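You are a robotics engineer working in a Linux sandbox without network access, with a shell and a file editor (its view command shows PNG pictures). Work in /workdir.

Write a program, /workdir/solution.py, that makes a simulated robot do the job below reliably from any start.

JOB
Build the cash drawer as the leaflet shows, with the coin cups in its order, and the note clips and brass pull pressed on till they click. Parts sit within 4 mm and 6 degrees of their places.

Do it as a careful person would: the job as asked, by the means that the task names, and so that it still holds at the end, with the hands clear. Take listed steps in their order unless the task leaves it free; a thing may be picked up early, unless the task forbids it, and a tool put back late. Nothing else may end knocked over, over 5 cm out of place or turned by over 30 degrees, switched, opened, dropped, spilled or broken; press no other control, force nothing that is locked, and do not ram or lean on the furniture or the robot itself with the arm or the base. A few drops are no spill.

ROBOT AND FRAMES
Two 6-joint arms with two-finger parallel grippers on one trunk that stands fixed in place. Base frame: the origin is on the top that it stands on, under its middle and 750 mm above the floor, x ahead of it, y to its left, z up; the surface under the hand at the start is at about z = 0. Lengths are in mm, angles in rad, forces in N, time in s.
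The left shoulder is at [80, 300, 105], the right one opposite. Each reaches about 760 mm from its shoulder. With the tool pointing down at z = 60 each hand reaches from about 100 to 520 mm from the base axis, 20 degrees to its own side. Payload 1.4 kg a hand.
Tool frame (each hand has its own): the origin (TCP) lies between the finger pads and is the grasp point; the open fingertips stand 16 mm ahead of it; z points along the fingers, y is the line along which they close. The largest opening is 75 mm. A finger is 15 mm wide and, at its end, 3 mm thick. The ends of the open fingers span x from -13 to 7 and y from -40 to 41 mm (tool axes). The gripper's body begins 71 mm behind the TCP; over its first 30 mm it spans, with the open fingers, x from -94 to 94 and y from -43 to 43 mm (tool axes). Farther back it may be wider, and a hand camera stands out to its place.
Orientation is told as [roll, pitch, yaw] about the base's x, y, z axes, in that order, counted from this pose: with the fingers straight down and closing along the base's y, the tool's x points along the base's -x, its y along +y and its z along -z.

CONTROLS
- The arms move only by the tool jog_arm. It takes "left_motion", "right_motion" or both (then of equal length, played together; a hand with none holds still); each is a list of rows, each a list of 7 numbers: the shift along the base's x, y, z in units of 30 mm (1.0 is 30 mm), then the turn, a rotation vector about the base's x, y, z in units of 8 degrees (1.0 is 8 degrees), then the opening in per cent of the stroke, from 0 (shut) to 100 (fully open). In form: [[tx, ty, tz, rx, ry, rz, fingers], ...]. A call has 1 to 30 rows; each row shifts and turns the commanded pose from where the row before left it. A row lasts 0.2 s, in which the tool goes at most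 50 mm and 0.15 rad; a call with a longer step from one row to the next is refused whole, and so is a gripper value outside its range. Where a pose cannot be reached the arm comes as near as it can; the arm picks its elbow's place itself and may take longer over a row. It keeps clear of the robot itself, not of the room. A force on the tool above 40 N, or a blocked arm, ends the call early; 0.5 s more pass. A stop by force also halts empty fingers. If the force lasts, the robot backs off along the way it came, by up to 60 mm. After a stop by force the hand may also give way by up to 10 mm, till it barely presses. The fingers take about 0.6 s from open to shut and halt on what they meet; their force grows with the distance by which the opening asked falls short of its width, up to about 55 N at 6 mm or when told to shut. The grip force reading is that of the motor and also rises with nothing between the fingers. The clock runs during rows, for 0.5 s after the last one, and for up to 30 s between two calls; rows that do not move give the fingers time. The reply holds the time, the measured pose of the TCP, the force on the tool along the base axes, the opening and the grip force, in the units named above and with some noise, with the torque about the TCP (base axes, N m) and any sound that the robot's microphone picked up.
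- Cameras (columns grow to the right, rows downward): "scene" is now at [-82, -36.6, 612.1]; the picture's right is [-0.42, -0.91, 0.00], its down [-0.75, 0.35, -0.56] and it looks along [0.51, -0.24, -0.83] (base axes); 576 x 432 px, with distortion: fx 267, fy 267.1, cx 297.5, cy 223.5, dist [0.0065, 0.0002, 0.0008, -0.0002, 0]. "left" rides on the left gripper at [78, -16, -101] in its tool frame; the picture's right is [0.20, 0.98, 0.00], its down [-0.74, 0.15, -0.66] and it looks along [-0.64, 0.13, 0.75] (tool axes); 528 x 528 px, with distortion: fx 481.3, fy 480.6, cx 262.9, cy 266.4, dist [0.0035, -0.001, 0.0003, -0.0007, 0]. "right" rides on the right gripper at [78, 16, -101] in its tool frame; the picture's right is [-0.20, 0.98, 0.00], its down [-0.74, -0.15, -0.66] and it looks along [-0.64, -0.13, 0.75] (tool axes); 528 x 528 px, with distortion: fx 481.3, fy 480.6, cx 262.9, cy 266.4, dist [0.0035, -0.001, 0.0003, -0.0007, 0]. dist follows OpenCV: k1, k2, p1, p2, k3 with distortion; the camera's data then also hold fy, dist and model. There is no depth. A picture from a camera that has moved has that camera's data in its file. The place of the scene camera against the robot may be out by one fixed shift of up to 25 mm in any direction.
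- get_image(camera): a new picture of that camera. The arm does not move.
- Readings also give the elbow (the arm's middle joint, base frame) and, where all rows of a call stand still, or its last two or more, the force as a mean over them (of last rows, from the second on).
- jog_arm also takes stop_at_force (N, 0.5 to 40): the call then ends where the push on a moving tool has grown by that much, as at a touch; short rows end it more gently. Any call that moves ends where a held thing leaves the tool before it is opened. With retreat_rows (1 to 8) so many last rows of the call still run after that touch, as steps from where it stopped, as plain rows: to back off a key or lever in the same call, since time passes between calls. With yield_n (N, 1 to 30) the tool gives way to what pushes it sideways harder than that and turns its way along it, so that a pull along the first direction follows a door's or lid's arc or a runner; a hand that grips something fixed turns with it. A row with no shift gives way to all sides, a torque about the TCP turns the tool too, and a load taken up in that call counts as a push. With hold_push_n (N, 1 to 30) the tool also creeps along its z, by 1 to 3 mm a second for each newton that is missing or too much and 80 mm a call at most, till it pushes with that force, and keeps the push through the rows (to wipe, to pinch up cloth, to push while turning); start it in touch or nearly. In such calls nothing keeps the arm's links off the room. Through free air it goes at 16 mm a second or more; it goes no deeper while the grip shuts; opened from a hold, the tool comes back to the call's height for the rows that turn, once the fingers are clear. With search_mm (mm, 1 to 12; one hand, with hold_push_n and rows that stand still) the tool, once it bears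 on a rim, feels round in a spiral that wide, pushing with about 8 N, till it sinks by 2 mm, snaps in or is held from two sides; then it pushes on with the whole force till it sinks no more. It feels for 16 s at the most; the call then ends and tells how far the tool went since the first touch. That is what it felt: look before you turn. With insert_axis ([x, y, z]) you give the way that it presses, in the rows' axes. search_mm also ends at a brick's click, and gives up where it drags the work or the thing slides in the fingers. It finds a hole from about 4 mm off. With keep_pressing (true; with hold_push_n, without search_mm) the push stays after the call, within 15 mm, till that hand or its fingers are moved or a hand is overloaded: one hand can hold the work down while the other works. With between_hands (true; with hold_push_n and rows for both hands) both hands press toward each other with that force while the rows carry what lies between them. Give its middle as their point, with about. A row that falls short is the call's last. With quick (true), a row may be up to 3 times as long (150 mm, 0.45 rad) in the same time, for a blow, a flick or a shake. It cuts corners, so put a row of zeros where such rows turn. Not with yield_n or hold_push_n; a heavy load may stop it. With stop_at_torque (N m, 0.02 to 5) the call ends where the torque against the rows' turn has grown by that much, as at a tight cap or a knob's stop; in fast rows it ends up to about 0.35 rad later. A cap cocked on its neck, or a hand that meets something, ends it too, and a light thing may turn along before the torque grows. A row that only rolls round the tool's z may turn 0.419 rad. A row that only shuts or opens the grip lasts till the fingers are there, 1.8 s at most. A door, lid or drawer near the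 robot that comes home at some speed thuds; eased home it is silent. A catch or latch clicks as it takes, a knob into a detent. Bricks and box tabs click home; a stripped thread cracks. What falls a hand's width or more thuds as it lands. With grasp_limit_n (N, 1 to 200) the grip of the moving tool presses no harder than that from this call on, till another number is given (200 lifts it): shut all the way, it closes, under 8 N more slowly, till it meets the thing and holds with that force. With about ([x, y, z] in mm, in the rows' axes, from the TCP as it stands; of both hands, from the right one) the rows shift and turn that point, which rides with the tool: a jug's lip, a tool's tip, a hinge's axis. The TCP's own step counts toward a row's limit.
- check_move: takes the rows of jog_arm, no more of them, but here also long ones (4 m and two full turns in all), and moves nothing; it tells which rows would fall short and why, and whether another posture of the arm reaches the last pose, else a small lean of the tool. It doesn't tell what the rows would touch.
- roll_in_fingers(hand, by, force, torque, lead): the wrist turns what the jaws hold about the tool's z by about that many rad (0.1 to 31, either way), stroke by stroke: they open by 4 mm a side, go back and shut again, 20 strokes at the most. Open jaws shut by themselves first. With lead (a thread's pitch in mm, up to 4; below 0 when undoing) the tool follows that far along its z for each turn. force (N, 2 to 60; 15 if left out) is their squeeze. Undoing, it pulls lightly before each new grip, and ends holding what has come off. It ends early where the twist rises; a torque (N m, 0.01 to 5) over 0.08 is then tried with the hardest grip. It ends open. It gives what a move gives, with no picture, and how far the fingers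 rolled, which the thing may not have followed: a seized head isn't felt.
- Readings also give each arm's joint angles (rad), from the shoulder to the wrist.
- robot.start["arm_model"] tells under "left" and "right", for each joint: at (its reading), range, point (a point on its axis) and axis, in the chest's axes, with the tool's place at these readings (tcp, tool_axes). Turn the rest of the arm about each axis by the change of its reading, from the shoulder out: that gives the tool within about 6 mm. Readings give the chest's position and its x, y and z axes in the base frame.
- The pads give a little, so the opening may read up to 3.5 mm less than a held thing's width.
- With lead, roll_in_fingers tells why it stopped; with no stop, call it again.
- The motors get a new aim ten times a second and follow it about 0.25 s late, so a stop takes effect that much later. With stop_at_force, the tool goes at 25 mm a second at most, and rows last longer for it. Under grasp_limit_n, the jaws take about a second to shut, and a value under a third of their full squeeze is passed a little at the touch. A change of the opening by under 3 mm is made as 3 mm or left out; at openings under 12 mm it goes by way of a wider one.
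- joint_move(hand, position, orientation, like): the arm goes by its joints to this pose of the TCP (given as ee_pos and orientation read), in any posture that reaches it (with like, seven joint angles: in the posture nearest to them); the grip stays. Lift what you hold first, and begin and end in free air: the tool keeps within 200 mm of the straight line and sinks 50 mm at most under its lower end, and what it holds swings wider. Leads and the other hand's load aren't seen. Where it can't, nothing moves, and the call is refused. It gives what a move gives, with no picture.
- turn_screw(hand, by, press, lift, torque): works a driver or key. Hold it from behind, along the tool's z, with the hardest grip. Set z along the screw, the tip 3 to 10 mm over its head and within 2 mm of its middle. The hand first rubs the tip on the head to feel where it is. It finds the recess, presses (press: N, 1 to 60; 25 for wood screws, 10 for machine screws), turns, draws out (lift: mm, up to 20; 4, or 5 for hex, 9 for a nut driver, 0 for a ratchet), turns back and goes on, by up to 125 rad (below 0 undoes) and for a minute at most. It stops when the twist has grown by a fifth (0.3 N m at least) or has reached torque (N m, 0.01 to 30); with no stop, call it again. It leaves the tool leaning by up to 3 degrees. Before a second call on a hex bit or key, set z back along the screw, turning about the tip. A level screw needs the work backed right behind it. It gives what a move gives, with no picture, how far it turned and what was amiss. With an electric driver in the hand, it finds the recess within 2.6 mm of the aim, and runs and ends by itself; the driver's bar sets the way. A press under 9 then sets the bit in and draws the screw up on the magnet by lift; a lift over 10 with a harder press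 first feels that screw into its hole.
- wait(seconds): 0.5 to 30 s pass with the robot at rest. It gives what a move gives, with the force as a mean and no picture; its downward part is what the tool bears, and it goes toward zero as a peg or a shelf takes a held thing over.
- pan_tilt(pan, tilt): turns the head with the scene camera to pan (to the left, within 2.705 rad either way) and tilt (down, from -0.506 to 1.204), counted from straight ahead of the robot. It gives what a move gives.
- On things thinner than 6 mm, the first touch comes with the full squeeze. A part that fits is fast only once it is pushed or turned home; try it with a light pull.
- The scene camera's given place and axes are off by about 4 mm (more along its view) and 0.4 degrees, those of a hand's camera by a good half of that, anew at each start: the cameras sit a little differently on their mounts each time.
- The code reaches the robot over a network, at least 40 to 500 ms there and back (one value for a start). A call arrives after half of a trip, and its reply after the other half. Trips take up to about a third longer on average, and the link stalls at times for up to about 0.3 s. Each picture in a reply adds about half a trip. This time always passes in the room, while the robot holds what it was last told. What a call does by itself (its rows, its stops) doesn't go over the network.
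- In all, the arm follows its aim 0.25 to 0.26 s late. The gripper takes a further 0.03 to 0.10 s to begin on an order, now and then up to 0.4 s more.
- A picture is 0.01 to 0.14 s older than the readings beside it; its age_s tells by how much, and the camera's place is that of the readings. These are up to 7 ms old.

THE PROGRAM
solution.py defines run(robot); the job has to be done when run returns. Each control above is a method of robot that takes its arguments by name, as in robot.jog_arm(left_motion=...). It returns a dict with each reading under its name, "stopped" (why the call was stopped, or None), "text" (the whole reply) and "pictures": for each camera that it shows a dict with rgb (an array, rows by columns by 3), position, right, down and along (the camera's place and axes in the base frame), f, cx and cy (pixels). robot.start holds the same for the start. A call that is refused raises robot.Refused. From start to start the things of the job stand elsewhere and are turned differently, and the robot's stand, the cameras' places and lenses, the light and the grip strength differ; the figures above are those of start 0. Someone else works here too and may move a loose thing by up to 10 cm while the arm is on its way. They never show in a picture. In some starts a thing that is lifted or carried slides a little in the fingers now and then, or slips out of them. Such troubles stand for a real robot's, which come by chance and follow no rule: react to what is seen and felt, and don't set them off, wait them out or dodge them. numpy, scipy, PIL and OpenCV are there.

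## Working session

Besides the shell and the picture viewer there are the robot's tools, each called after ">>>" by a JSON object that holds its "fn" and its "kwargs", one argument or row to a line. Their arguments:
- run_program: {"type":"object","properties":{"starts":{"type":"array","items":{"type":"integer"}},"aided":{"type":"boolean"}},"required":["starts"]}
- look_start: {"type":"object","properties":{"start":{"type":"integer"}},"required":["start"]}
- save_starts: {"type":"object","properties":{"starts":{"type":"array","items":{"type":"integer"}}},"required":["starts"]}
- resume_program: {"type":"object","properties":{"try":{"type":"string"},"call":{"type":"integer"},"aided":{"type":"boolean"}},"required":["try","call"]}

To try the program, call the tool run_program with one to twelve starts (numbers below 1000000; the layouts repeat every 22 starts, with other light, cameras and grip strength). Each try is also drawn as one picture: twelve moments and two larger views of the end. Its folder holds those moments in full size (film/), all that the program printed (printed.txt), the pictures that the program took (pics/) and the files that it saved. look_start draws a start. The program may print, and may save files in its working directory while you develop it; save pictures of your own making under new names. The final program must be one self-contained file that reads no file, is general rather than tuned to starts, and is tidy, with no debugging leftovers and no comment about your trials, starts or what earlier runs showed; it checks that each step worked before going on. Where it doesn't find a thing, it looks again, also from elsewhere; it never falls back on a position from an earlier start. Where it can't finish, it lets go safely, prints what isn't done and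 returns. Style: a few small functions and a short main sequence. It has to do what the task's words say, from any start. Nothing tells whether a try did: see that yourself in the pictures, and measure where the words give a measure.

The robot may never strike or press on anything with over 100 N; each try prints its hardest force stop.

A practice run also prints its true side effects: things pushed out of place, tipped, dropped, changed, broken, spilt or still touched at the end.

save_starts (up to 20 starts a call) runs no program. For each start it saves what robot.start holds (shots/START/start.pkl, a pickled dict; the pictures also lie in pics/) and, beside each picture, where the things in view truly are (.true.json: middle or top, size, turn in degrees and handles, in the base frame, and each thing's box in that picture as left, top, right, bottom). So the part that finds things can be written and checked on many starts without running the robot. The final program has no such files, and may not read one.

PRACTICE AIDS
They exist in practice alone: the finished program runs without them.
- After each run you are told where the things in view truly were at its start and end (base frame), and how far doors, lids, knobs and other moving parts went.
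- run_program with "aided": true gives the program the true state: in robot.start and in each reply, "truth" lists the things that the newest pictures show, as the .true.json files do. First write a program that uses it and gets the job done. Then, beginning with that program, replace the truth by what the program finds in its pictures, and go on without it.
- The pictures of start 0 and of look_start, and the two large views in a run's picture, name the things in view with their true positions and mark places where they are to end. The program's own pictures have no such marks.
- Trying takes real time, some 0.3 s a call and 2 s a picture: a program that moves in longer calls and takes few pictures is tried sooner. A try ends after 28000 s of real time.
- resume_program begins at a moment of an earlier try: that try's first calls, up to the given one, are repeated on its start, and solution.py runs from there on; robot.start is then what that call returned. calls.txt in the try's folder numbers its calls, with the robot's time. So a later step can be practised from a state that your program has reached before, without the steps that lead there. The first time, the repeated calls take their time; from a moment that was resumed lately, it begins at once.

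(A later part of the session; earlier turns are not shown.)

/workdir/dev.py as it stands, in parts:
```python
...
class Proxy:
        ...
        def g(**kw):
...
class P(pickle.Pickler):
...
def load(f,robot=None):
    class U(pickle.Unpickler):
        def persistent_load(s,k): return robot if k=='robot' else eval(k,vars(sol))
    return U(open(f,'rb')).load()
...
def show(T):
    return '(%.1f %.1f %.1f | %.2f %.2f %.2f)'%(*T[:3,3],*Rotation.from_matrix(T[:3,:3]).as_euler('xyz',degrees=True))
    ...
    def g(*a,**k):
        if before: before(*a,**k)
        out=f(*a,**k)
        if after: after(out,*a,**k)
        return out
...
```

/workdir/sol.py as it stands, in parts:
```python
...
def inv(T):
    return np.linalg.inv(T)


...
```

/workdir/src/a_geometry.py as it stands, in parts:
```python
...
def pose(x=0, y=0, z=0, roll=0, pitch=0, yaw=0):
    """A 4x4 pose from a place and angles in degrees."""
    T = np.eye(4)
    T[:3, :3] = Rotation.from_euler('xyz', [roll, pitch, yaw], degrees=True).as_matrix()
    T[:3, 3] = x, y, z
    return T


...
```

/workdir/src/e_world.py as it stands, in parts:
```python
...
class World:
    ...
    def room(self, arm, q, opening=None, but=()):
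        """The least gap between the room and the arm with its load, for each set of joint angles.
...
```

```bash
cd /workdir; cat > z4.py <<'E'
import sys,dev,sol,numpy as np
from dev import *
for run,n,name in [('064_start462',724,'brass'),('064_start464',1007,'brass'),('064_start472',516,'red'),('064_start472',539,'red')]:
    w,_=dev.load('runs/%s/tr%04d.pkl'%(run,n)); p=[p for p in w.parts if p.name.startswith(name)][0]; arm,g=p.failed[-1]
    print(run,n,'part',show(p.pose),'hand in grasp frame',show(inv(p.pose@g.pose)@arm.pose),'\n   hand',show(arm.pose),'q',arm.q,'cmd',arm.command,'F',arm.force,'room',w.room(arm,arm.q[None],but=[p,arm.other]))
print(arm.limits.T)
E
python z4.py; sed -n '/RECOVER \[1007\]/,/RECOVER \[1045\]/p' runs/064_start464/log.txt | grep -v "stops so far: [0-9]*\(, the hardest at [0-9]* N\)\?$" | cut -c1-170; sed -n '/RECOVER \[1045\]/,$p' runs/064_start464/log.txt | grep "LOCATED\|FOUND\|LEG\|MOVED" | cut -c1-140
```

```text
064_start462 724 part (452.1 -18.4 16.0 | -0.03 0.03 127.58) hand in grasp frame (0.3 2.3 -3.1 | -9.84 0.24 0.09) 
   hand (463.3 -12.7 24.1 | 170.13 -0.27 37.49) q [ 0.72  0.81  1.1   1.08  1.53 -1.77] cmd [ 0.72  0.79  1.13  1.1   1.51 -1.76] F [ 7.9 -6.7  3.3] room [4.]
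064_start464 1007 part (289.1 241.9 17.0 | 0.43 -1.60 -93.51) hand in grasp frame (1.7 0.4 -5.4 | -0.13 0.30 -0.05) 
   hand (299.3 242.0 27.4 | -178.53 0.12 176.55) q [0.2  0.11 2.1  0.89 1.56 0.15] cmd [0.2  0.16 2.15 0.83 1.55 0.14] F [ 1.9 -0.5 16.9] room [11.48]
064_start472 516 part (160.6 -253.9 0.2 | -0.00 0.06 -48.98) hand in grasp frame (5.1 1.0 -2.1 | -9.62 0.96 -12.00) 
   hand (173.6 -276.6 54.2 | 170.32 -0.95 -126.98) q [ 0.28 -0.4   2.43  1.18  1.45 -0.62] cmd [ 0.28 -0.38  2.45  1.12  1.43 -0.64] F [-2.5 -1.8 12.1] room [0.63]
064_start472 539 part (160.5 -253.9 0.1 | -0.01 0.04 -49.04) hand in grasp frame (4.3 0.8 -2.9 | -10.02 1.27 -11.93) 
   hand (174.1 -276.2 55.0 | 169.93 -1.28 -127.10) q [ 0.28 -0.39  2.42  1.19  1.44 -0.63] cmd [ 0.28 -0.37  2.41  1.12  1.43 -0.64] F [-6.1 -1.7  4.3] room [1.1]
[[-2.57 -1.52  0.45 -1.52  0.05 -2.02]
 [ 3.01  2.05  3.04  1.52  3.09  2.02]]
RECOVER [1007] [('left', 34.6, False), ('right', 74.9, False)]
locate brass pull [1011]
  fit 1013 cam 0.3mm 0.13deg 0.2s clip ho 0.75/18
  fit 1013 cam 0.2mm 0.12deg 0.0s brass p 0.65/52
LOCATED brass pull [1013] (289.1 242.1 17.1 | 0.43 -1.50 -93.58)
  fit 1017 cam 0.1mm 0.01deg 0.3s jig 0.82/7, case 0.83/39, rack 0.77/45, clip ho 0.84/29, back bo 0.71/28, cross r 0.79/1, divider 0.78/7, divider 0.80/8, oak fro 0.84/5
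LEG brass pull  left grasp 73 w50 c2.0 tilt 2 skew 0 -> (200.0 85.0 16.3 | 0.00 0.00 77.95) 9s
  fit 1019 cam 0.0mm 0.00deg 0.0s 
  fit 1019 cam 1.8mm 0.46deg 0.2s brass p 0.75/69 d0.7/0.4
  fit 1021 cam 0.0mm 0.00deg 0.0s 
  fit 1021 cam 0.5mm 0.03deg 0.0s brass p 0.60/77 d0.6/0.2
   over [1021] 
 hold [1026] width 49.1 (0.4 0.9 -1.4 | -0.03 0.00 -0.46)
  fit 1028 cam 0.0mm 0.00deg 0.0s 
  fit 1028 cam 0.0mm 0.00deg 0.2s brass p 0.71/65 d2.5/3.1
  fit 1028 cam 0.0mm 0.00deg 0.1s brass p 0.73/66 d2.9/4.1
   in hand [1028] (1.3 0.1 -0.0 | -0.23 3.04 0.05) off (108.7 409.0 -22.4 | -0.06 -5.20 -93.03) 
  fit 1031 cam 0.9mm 0.32deg 0.3s jig 0.49/13, case 0.85/5, oak fro 0.74/14
  fit 1031 cam 0.0mm 0.00deg 0.1s brass p 0.76/66 d0.1/0.7
  fit 1031 cam 0.0mm 0.00deg 0.2s brass p 0.78/64 d0.5/1.5
   in hand [1031] (1.1 0.1 0.1 | -0.26 3.70 0.01) off (20.5 254.9 -32.3 | 0.81 -0.73 78.76) 
  fit 1037 cam 0.7mm 0.22deg 0.5s jig 0.68/25, case 0.79/20, cross r 0.77/2, divider 0.72/20, oak fro 0.71/32, red cup 0.37/7, yellow  0.69/37, white c 0.79/13
  fit 1037 cam 0.2mm 0.02deg 0.1s brass p 0.70/65 d3.6/0.9
  fit 1042 cam 0.1mm 0.00deg 0.3s jig 0.82/7, case 0.83/39, rack 0.76/45, clip ho 0.84/29, back bo 0.76/28, cross r 0.79/1, divider 0.76/7, divider 0.78/8, oak fro 0.84/5
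LEG brass pull  right grasp 32 w23 c0.0 tilt 0 skew 0 -> home tilt 0 1s
  fit 1045 cam 0.7mm 0.08deg 0.2s oak fro 0.61/6
  fit 1045 cam 0.0mm 0.00deg 0.1s brass p 0.40/60
  fit 1045 cam 0.0mm 0.00deg 0.1s brass p 0.40/58
  fit 1045 cam 0.0mm 0.00deg 0.1s brass p 0.41/58
brass pull: it is not where it was
RECOVER [1045] [('left', 74.9, False), ('right', 74.9, False)]
FOUND brass pull [1060] (201.2 92.7 11.5 | 126.79 89.81 -155.09)
LOCATED brass pull [1060] (201.2 92.7 11.5 | 126.79 89.81 -155.09)
LEG brass pull  left grasp 95 w50 c0.0 tilt 0 skew 0 -> PASS home tilt 90 6s
```

```bash
cd /workdir; sed -n '1,/CHECKPOINT ready/p' runs/064_start464/log.txt | grep -A28 "^find note clip" | cut -c1-170 | head -50; grep -n "def find\b\|def find(\|def examine\|def weigh_poses\|def confirm\|def locate\|def sees\|def candidates\|def apart\|def looks_right\|def try_pose\|^def " src/f_finding.py
```

```text
find note clip [102]
 examine [375.18 146.29  34.86] [102]
  fit 104 cam 1.4mm 0.50deg 0.8s clip ho 0.76/81, blue cu 0.63/55, note cl 0.83/55 d1.1/0.4, note cl 0.83/57
  weigh 104 0.77/16 score 8 rival 2 (415.0 147.5 50.0 | 0.20 -2.37 179.54) 
  fit 106 cam 0.9mm 0.27deg 1.2s clip ho 0.75/67, note cl 0.78/94 d1.1/0.9, note cl 0.77/43
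  weigh 106 0.65/47 score 15 rival 0 (417.7 147.6 49.4 | -1.23 10.03 -177.71) 
  fit 106 cam 0.6mm 0.02deg 0.5s note cl 0.65/47 d4.1/4.7
FOUND note clip [106] (417.7 147.6 49.4 | -1.23 10.03 -177.71)
find brass pull [106]
 examine [373.19  40.78  11.39] [106]
  fit 109 cam 3.8mm 0.57deg 1.0s jig 0.82/61, case 0.69/71, clip ho 0.74/81, blue cu 0.59/11, black c 0.64/23, white c 0.49/2, note cl 0.60/32
  weigh 109 0.67/34 score -63 rival -73 (370.6 44.3 17.3 | -0.90 0.22 0.19) COLOUR
  fit 111 cam 1.1mm 0.34deg 0.8s jig 0.77/44, case 0.81/56, clip ho 0.71/80
  weigh 111 0.49/34 score -75 rival -77 (379.9 37.5 17.3 | -11.45 -2.19 -177.98) COLOUR
  fit 116 cam 0.1mm 0.01deg 0.6s jig 0.82/21, case 0.83/63, rack 0.80/18, clip ho 0.82/24, back bo 0.83/33, cross r 0.83/13, divider 0.80/9, divider 0.63/6, oak fro 0.84/
 examine [283.72 249.34  15.  ] [116]
  fit 118 cam 1.3mm 0.32deg 1.0s clip ho 0.74/19, blue cu 0.63/28, note cl 0.84/17, note cl 0.82/30
  weigh 118 0.84/47 score 82 rival 56 (286.1 249.9 17.2 | -0.58 0.40 -93.25) 
  fit 120 cam 2.3mm 0.59deg 0.5s blue cu 0.52/15, yellow  0.66/70
  weigh 120 0.87/50 score 88 rival 68 (286.3 250.6 15.8 | 0.72 1.20 -93.15) 
  fit 120 cam 0.1mm 0.00deg 0.3s brass p 0.87/50 d1.6/1.5
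FOUND brass pull [120] (286.6 250.7 16.3 | 0.07 0.08 -93.01)
CHECKPOINT ready 120 t=335
14:def on_table(world, points, margin=0):
21:def colour_shares(world, view):
38:def likeness(world, view, part):
48:def blobs(world, view, part, point, scatter):
59:def overlap(view, like, part, T, reach):
78:def guesses(view, like, part, rest, pixels):
88:def spanning(view, part, rest, pixels):
98:def apart(part, T, other):
102:def distinct(part, poses, least, count):
111:def try_pose(view, body, T, doubt, riders=(), parent=None):
122:def colour_found(world, view, part, T):
131:def looks_right(world, view, part, T):
137:def floor_under(world, point):
145:def lay_flat(world, part):
157:def clash(world, part, T):
165:def is_taken(world, part, T):
170:def weigh_poses(world, view, part, point, earlier):
189:def sees(world, view, part):
200:def look_at(world, part, point, eyes, poses=()):
210:def confirm(world, part):
222:def examine(world, part, point, earlier):
245:def likely_poses(world, view, part, point, earlier=()):
252:def frozen(world, view):
263:def fallen_poses(views, board, point, roll):
287:def try_board(world, views, board, T):
301:def examine_board(world, board, point, poses):
327:def leads(world, part, last):
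352:def find(world, part):
365:def locate(world, part):
373:def has_moved(world, view, part):
379:def spot_fixed(world, body, anchors, doubt, riders=(), parent=None):
391:def spot_leaflet(world):
396:def find_station(world):
412:def cup_order(world, view):
426:def read_leaflet(world):
```

```bash
cd /workdir; sed -n '96,250p;327,378p' src/f_finding.py; sed -n '1,/CHECKPOINT ready/p' runs/064_start464/log.txt | grep -B14 "^find note clip" | cut -c1-150 | tail -15
```

```text
def apart(part, T, other):
    return norm(apply(T - other, part.shape.corners)).mean()


def distinct(part, poses, least, count):
    """The first few poses that are at least so far apart."""
    kept = []
    for T in poses:
        if len(kept) < count and all(apart(part, T, other) > least for other in kept):
            kept.append(T)
    return kept


def try_pose(view, body, T, doubt, riders=(), parent=None):
    """What would come of laying a body at a pose and fitting it, with what rides on it, to a picture."""
    kalman = body.kalman
    saved = kalman.x.copy(), kalman.cov.copy(), body.base, body.parent, body.known
    body.lay(T, doubt, parent)
    share, weight = overall(fit(view, [body, *riders], 0))
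    trial = SimpleNamespace(start=T, doubt=doubt, pose=body.pose, share=share, weight=weight, score=(share - 0.35) * weight)
    kalman.x, kalman.cov, body.base, body.parent, body.known = saved
    return trial


def colour_found(world, view, part, T):
    """How likely each pixel is to be of the part's colour, where it should show if it has a pose."""
    inside = view.paint(np.zeros_like(view.open), part.kind.painted, T, 1)
    pixels = np.argwhere((inside * view.open)[::2, ::2])[:, ::-1] * 2
    placed = [(part.kind.painted, T)] + [(shape, node.pose) for node, shape in world.things(part)]
    u, v = pixels[view.cast([(shape, inv(view.camera.pose) @ T) for shape, T in placed], pixels)[2] == 0].T
    return colour_shares(world, view)[part.colour][v, u]


def looks_right(world, view, part, T):
    """Whether the part has its colour where it should show. Wood is too like the table to tell."""
    found = [1] if part.colour == 'wood' else colour_found(world, view, part, T)
    return np.sum(found) > 0.3 * len(found)


def floor_under(world, point):
    """What a thing at a point would rest on, as a pose: the case's bottom, the rack's or the table."""
    for body, top in (world.case, 8), (world.rack, 6):
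        if body.shape.gap(apply(inv(body.pose), [[*point[:2], 3]]))[0] < 0:
            return pose(z=top)
    return pose()


def lay_flat(world, part):
    """If the part is all but at rest on its floor, takes it to be so."""
    to_floor = inv(floor_under(world, part.middle))
    for rest in part.kind.rests:
        T = to_floor @ part.pose @ inv(rest)
        if abs(T[2, 3]) < 5 and T[2, 2] > 0.996:
            for k, sigma in (2, 0.3), (3, 0.004), (4, 0.004):
                T = to_floor @ part.pose @ inv(rest)
                world.kalman.observe((adjoint(rest) @ part.jacobian())[k], [-T[2, 3], -T[2, 1], T[2, 0]][k - 2], sigma)
            return


def clash(world, part, T):
    """A penalty for a pose at which the part would reach into the table or into other things."""
    points = apply(pose(z=3) @ T, part.kind.painted.skin(6))
    others = [body for body in world.bodies if body.sure and body is not part or body is world.leaflet]
    inside = sum((body.shape.gap(apply(inv(body.pose), points)) < -1.5).sum() for body in others)
    return min(inside, 20) + 3 * max(0, -4 - apply(T, part.shape.corners)[:, 2].min())


def is_taken(world, part, T):
    """Whether another part of the same kind is known to have this pose."""
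    return any(other.sure and other.kind is part.kind and apart(part, T, other.pose) < 15 for other in world.parts if other is not part)


def weigh_poses(world, view, part, point, earlier):
    """Trials of the ways in which a part might lie near a point, the best first."""
    like, pixels = likeness(world, view, part), blobs(world, view, part, point, 80)[:4]
    rests = [floor_under(world, point) @ rest for rest in part.kind.rests] + part.kind.propped
    found = [guesses(view, like, part, rest, pixels[:2]) for rest in rests]
    least = 0.5 * max([score for options in found for score, _ in options], default=0)
    poses = [*earlier, *(T for rest in rests for T in spanning(view, part, rest, pixels))]
    for options in found:
        poses += distinct(part, [T for score, T in options if score > least], 9, 4)
    tilt = min(6, 400 / part.shape.radius)
    trials = [try_pose(view, part, T, [4, 4, 6, tilt, tilt, 6]) for T in poses]
    best = distinct(part, [trial.pose for trial in sorted(trials, key=lambda trial: -trial.score)], 9, 3)
    trials += [try_pose(view, part, T @ turn, [3, 3, 3, tilt, tilt, 3]) for T in best for turn in (pose(), pose(yaw=180))]
    for trial in trials:
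        trial.score += overlap(view, like, part, trial.pose, 0)[0] / 0.9 / part.shape.radius
        trial.score += 6 * (trial.pose[2, 2] > 0.98) - clash(world, part, trial.pose)
    return sorted((trial for trial in trials if not is_taken(world, part, trial.pose)), key=lambda trial: -trial.score)


def sees(world, view, part):
    """Corrects the camera, then the part's pose; true if the part is where it was thought to be."""
    world.orient(view, part)
    for slack in 1, 2, 0:
        share, weight = fit(view, [part], 0.5)[part]
        if share >= 0.5 and weight > 8:
            return True
        part.doubt(spread(slack * np.array([3, 3, 2, 1, 1, 2]), pose(*part.shape.middle)))
    return False


def look_at(world, part, point, eyes, poses=()):
    """A picture of the part's surroundings from a new side; given a board's likely poses, a close one of the marks on its face."""
    distance, facing = 190 + part.shape.radius * 0.8, np.zeros(3)
    if poses and part in world.boards:
        distance, facing = 200, poses[0][:3, np.ptp(part.shape.corners, axis=0).argmin()]
    view = world.look(world.arms, point, distance, [part], eyes, facing=facing)
    eyes.append(view.camera.pose[:3, 3])
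    return view


def confirm(world, part):
    """Whether the part still lies where it is thought to, and the same way round."""
    eyes = []
    for _ in range(2):
        before, view = part.middle, look_at(world, part, part.middle, eyes)
        if sees(world, view, part) and looks_right(world, view, part, part.pose) and norm(part.middle - before) < 15:
            same, turned = (try_pose(view, part, part.pose @ pose(yaw=yaw), [2, 2, 1, 1, 1, 1]) for yaw in (0, 180))
            if same.share > (0.62 if part.colour == 'wood' else 0.45):
                return turned.score < same.score * 1.1 and not is_taken(world, part, part.pose)
    return False


def examine(world, part, point, earlier):
    """Looks near a point from several sides, till one way for the part to lie there clearly leads."""
    eyes, votes, misses = [], [], 0
    while len(votes) < 5 and misses < 2:
        view = look_at(world, part, point, eyes, earlier)
        world.orient(view, part)
        trials = likely_poses(world, view, part, point, earlier)
        if not trials:
            misses += 1
            continue
        best = trials[0]
        rival = max([trial.score for trial in trials if apart(part, trial.pose, best.pose) > 10], default=0)
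        votes.append((best.pose, min(best.score - rival + 3, 25)))
        lead = sum(margin if apart(part, T, best.pose) < 12 else -margin / 2 for T, margin in votes)
        if lead > (20 if part.kind is CUP else 26) - 5 * max(0, len(votes) - 2):
            part.lay(best.start, best.doubt)
            fit(view, [part], 0)
            lay_flat(world, part)
            return True
        point, earlier = apply(best.pose, [part.shape.middle])[0], distinct(part, [trial.pose for trial in trials], 10, 3)
    return False


def likely_poses(world, view, part, point, earlier=()):
    """As weigh_poses, but nothing unless the best of them is convincing."""
    trials = [trial for trial in weigh_poses(world, view, part, point, earlier) if trial.share > 0.52 and trial.weight > 12 and trial.score > 0]
    trials = [trial for trial in trials if part not in world.boards or on_table(world, trial.pose[:3, 3])]
    return trials if trials and looks_right(world, view, part, trials[0].pose) else []

def leads(world, part, last):
    """Points at which a part might be, each with the way to look for it there and the poses that it might have.

    First comes where it was last, then what the head sees, then what the hands see all over the table.
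    """
    centre, is_board = np.array([220, 0, 15]), part in world.boards
    for T in last:
        centre = np.minimum(apply(T, [part.shape.middle])[0], [np.inf, np.inf, 45])
        yield examine_board if is_board else examine, centre, last
    if not is_board:
        view = world.look_from_above()
        yield from ((examine, point, last) for point in view.on_level(blobs(world, view, part, centre, 300)[:3], 15))
    grid = np.array([[x, y, 15] for x in (330, 170, 450, 30) for y in range(-640, 561, 160)])
    grid = sorted(grid[on_table(world, grid)], key=lambda point: norm(point - centre))
    for point in grid:
        try:
            view = world.look(world.arms, point, 300)
        except Trouble:
            continue
        world.orient(view)
        for trial in likely_poses(world, view, part, point)[:1]:
            yield examine, apply(trial.pose, [part.shape.middle])[0], [trial.pose]
    yield from ((examine_board, point, last) for point in grid[:8 * is_board])


def find(world, part):
    """Searches the table for a part."""
    last = [part.pose] * (part.known or part in world.boards)
    part.known = part.sure = False
    for search, point, poses in leads(world, part, last):
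        with suppress(Trouble):
            if search(world, part, point, poses):
                part.known = part.sure = True
                part.failed *= any(apart(part, T, part.pose) < 10 for T in last)
                return
    raise Lost('it is nowhere to be seen')


def locate(world, part):
    """Makes sure of a part's place. After failed grasps it is not enough that it seems to be where it was."""
    part.sure = False
    part.sure = part.known and len(part.failed) < (1 if part in world.boards else 2) and confirm(world, part)
    if not part.sure:
        find(world, part)


def has_moved(world, view, part):
    """Whether the place of a part is in view but lacks its colour."""
    found = [] if part.colour == 'wood' else colour_found(world, view, part, part.pose)
    return len(found) > 12 and np.mean(found) < 0.15


find black cup [90]
  fit 94 cam 0.5mm 0.02deg 0.3s jig 0.82/21, case 0.82/63, rack 0.80/18, clip ho 0.83/22, back bo 0.83/33, cross r 0.84/13, divider 0.80/9, divider 0.
 examine [245.37  66.23  15.  ] [94]
  fit 96 cam 0.7mm 0.29deg 1.5s jig 0.81/55 d0.6/0.0, case 0.74/14, clip ho 0.75/22, blue cu 0.72/89, yellow  0.71/32 d0.6/0.2, note cl 0.84/2, note c
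  weigh 96 0.77/116 score 106 rival 86 (242.0 64.7 -2.1 | -0.21 -1.71 3.90) 
  fit 96 cam 0.2mm 0.00deg 0.5s black c 0.77/116 d2.6/4.3
FOUND black cup [96] (240.8 64.9 -0.4 | -0.01 -0.56 3.76)
find white cup [96]
  fit 100 cam 0.3mm 0.02deg 0.9s jig 0.82/21, case 0.83/64, rack 0.80/17, clip ho 0.83/22, back bo 0.83/33, cross r 0.77/13, divider 0.81/9, divider 0
 examine [116.89  37.72  15.  ] [100]
  fit 102 cam 0.7mm 0.38deg 1.3s jig 0.85/32, case 0.72/16, green c 0.19/3, yellow  0.64/18, black c 0.74/82
  weigh 102 0.75/112 score 94 rival 69 (113.3 38.1 1.1 | -0.82 -0.75 140.45) 
  fit 102 cam 0.0mm 0.00deg 0.2s white c 0.75/112
FOUND white cup [102] (113.5 37.6 0.1 | -0.21 -0.28 140.54)
find note clip [102]
```

```bash
cd /workdir && ls && grep -n "def is_taken" -A 22 src/f_finding.py && grep -n "def picking_costs" -A 50 src/g_planning.py
```

```text
__pycache__
ba.py
bfit.py
build.py
data.py
dev.py
ex.py
fake.py
geo.py
kin.py
lag.py
lg.sh
mfit.py
mont.py
old
ortho.py
ov.py
pics
pull_hook.py
push_hook.py
runs
rv.py
shots
sol.py
solution.py
src
start0
sub.py
t1.py
t10.py
t2.py
t3.py
t4.py
t5.py
t6.py
t7.py
t8.py
t9.py
tmp
variants.txt
vis.py
why.py
wire_hook.py
x1.py
x2.py
x3.py
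x4.py
x5.py
x6.py
x7.py
x8.py
x9.py
y1.py
y2.py
y3.py
y4.py
z1.py
z2.py
z3.py
z4.py
165:def is_taken(world, part, T):
166-    """Whether another part of the same kind is known to have this pose."""
167-    return any(other.sure and other.kind is part.kind and apart(part, T, other.pose) < 15 for other in world.parts if other is not part)
168-
169-
170-def weigh_poses(world, view, part, point, earlier):
171-    """Trials of the ways in which a part might lie near a point, the best first."""
172-    like, pixels = likeness(world, view, part), blobs(world, view, part, point, 80)[:4]
173-    rests = [floor_under(world, point) @ rest for rest in part.kind.rests] + part.kind.propped
174-    found = [guesses(view, like, part, rest, pixels[:2]) for rest in rests]
175-    least = 0.5 * max([score for options in found for score, _ in options], default=0)
176-    poses = [*earlier, *(T for rest in rests for T in spanning(view, part, rest, pixels))]
177-    for options in found:
178-        poses += distinct(part, [T for score, T in options if score > least], 9, 4)
179-    tilt = min(6, 400 / part.shape.radius)
180-    trials = [try_pose(view, part, T, [4, 4, 6, tilt, tilt, 6]) for T in poses]
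181-    best = distinct(part, [trial.pose for trial in sorted(trials, key=lambda trial: -trial.score)], 9, 3)
182-    trials += [try_pose(view, part, T @ turn, [3, 3, 3, tilt, tilt, 3]) for T in best for turn in (pose(), pose(yaw=180))]
183-    for trial in trials:
184-        trial.score += overlap(view, like, part, trial.pose, 0)[0] / 0.9 / part.shape.radius
185-        trial.score += 6 * (trial.pose[2, 2] > 0.98) - clash(world, part, trial.pose)
186-    return sorted((trial for trial in trials if not is_taken(world, part, trial.pose)), key=lambda trial: -trial.score)
187-
42:def picking_costs(world, part):
43-    """The costs of taking the part from where it lies, and for each grasp the skew with which to come at it."""
44-    options = part.kind.grasps
45-    costs = [tool_costs(world, part, part.pose, options)]
46-    if costs[0].min() > 3 and part not in world.boards:
47-        costs += [2.5 + tool_costs(world, part, part.pose, [skewed(grasp, skew) for grasp in options]) for skew in SKEWS[1:]]
48-    costs = np.array(costs) + (np.inf if is_caught(world, part) else 0)
49-    for arm, failed in part.failed:
50-        costs[:, world.arms.index(arm)] += [4 / (1 + np.abs(grasp.pose - failed.pose)[:3, :3].sum()) for grasp in options]
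51-    return costs.min(0), costs.argmin(0)
52-
53-
54-def skewed(grasp, skew):
55-    return SimpleNamespace(**{**vars(grasp), 'pose': grasp.pose @ skew})
56-
57-
58-def fitting_costs(world, part, goal):
59-    costs = tool_costs(world, part, world.case.pose @ goal, part.kind.grasps, part.kind.entry + 12, 0.03)
60-    return np.where(['fit' in grasp.uses for grasp in part.kind.grasps], costs, np.inf)
61-
62-
63-@lru_cache(maxsize=None)
64-def passing_costs(kind):
65-    """What it costs to pass a part from each grasp to each other one; infinite where the hands would touch."""
66-    costs = np.full((len(kind.grasps),) * 2, np.inf)
67-    givers = [grasp for grasp in kind.grasps if 'fit' not in grasp.uses]
68-    for taker in (grasp for grasp in kind.grasps if 'take' in grasp.uses):
69-        hand = np.r_[finger_shape(round(taker.width + PLAY_ROOM)).skin(7), HAND.skin(24)]
70-        for width, group in itertools.groupby(givers, lambda grasp: grasp.width):
71-            numbers, poses = zip(*((grasp.number, grasp.pose) for grasp in group))
72-            points = apply(inv(np.array(poses)) @ taker.pose, hand)
73-            gaps = np.minimum(finger_shape(round(min(75, width + PLAY_ROOM))).gap(points), HAND.gap(points)).min(1)
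74-            costs[numbers, taker.number] = np.where(gaps > 6, PASSING_COST + (30 - gaps) / 6, np.inf)
75-    return costs
76-
77-
78-@lru_cache(maxsize=None)
79-def change_costs(kind):
80-    """What it costs to get from each grasp of each arm to each other: by keeping it, or by passing the part over, or over and back."""
81-    passing = passing_costs(kind)
82-    keeping = np.where(np.eye(len(passing)), 0, np.inf)
83-    for grasp in kind.grasps:
84-        if 'take' in grasp.uses:
85-            keeping = np.minimum(keeping, passing[:, [grasp.number]] + passing[grasp.number])
86-    return np.block([[keeping, passing], [passing, keeping]])
87-
88-
89-@lru_cache(maxsize=None)
90-def holding_out(arm):
91-    """Many postures in which an arm holds its hand out between the two arms, not upward."""
92-    random, found = np.random.default_rng(0), []
```

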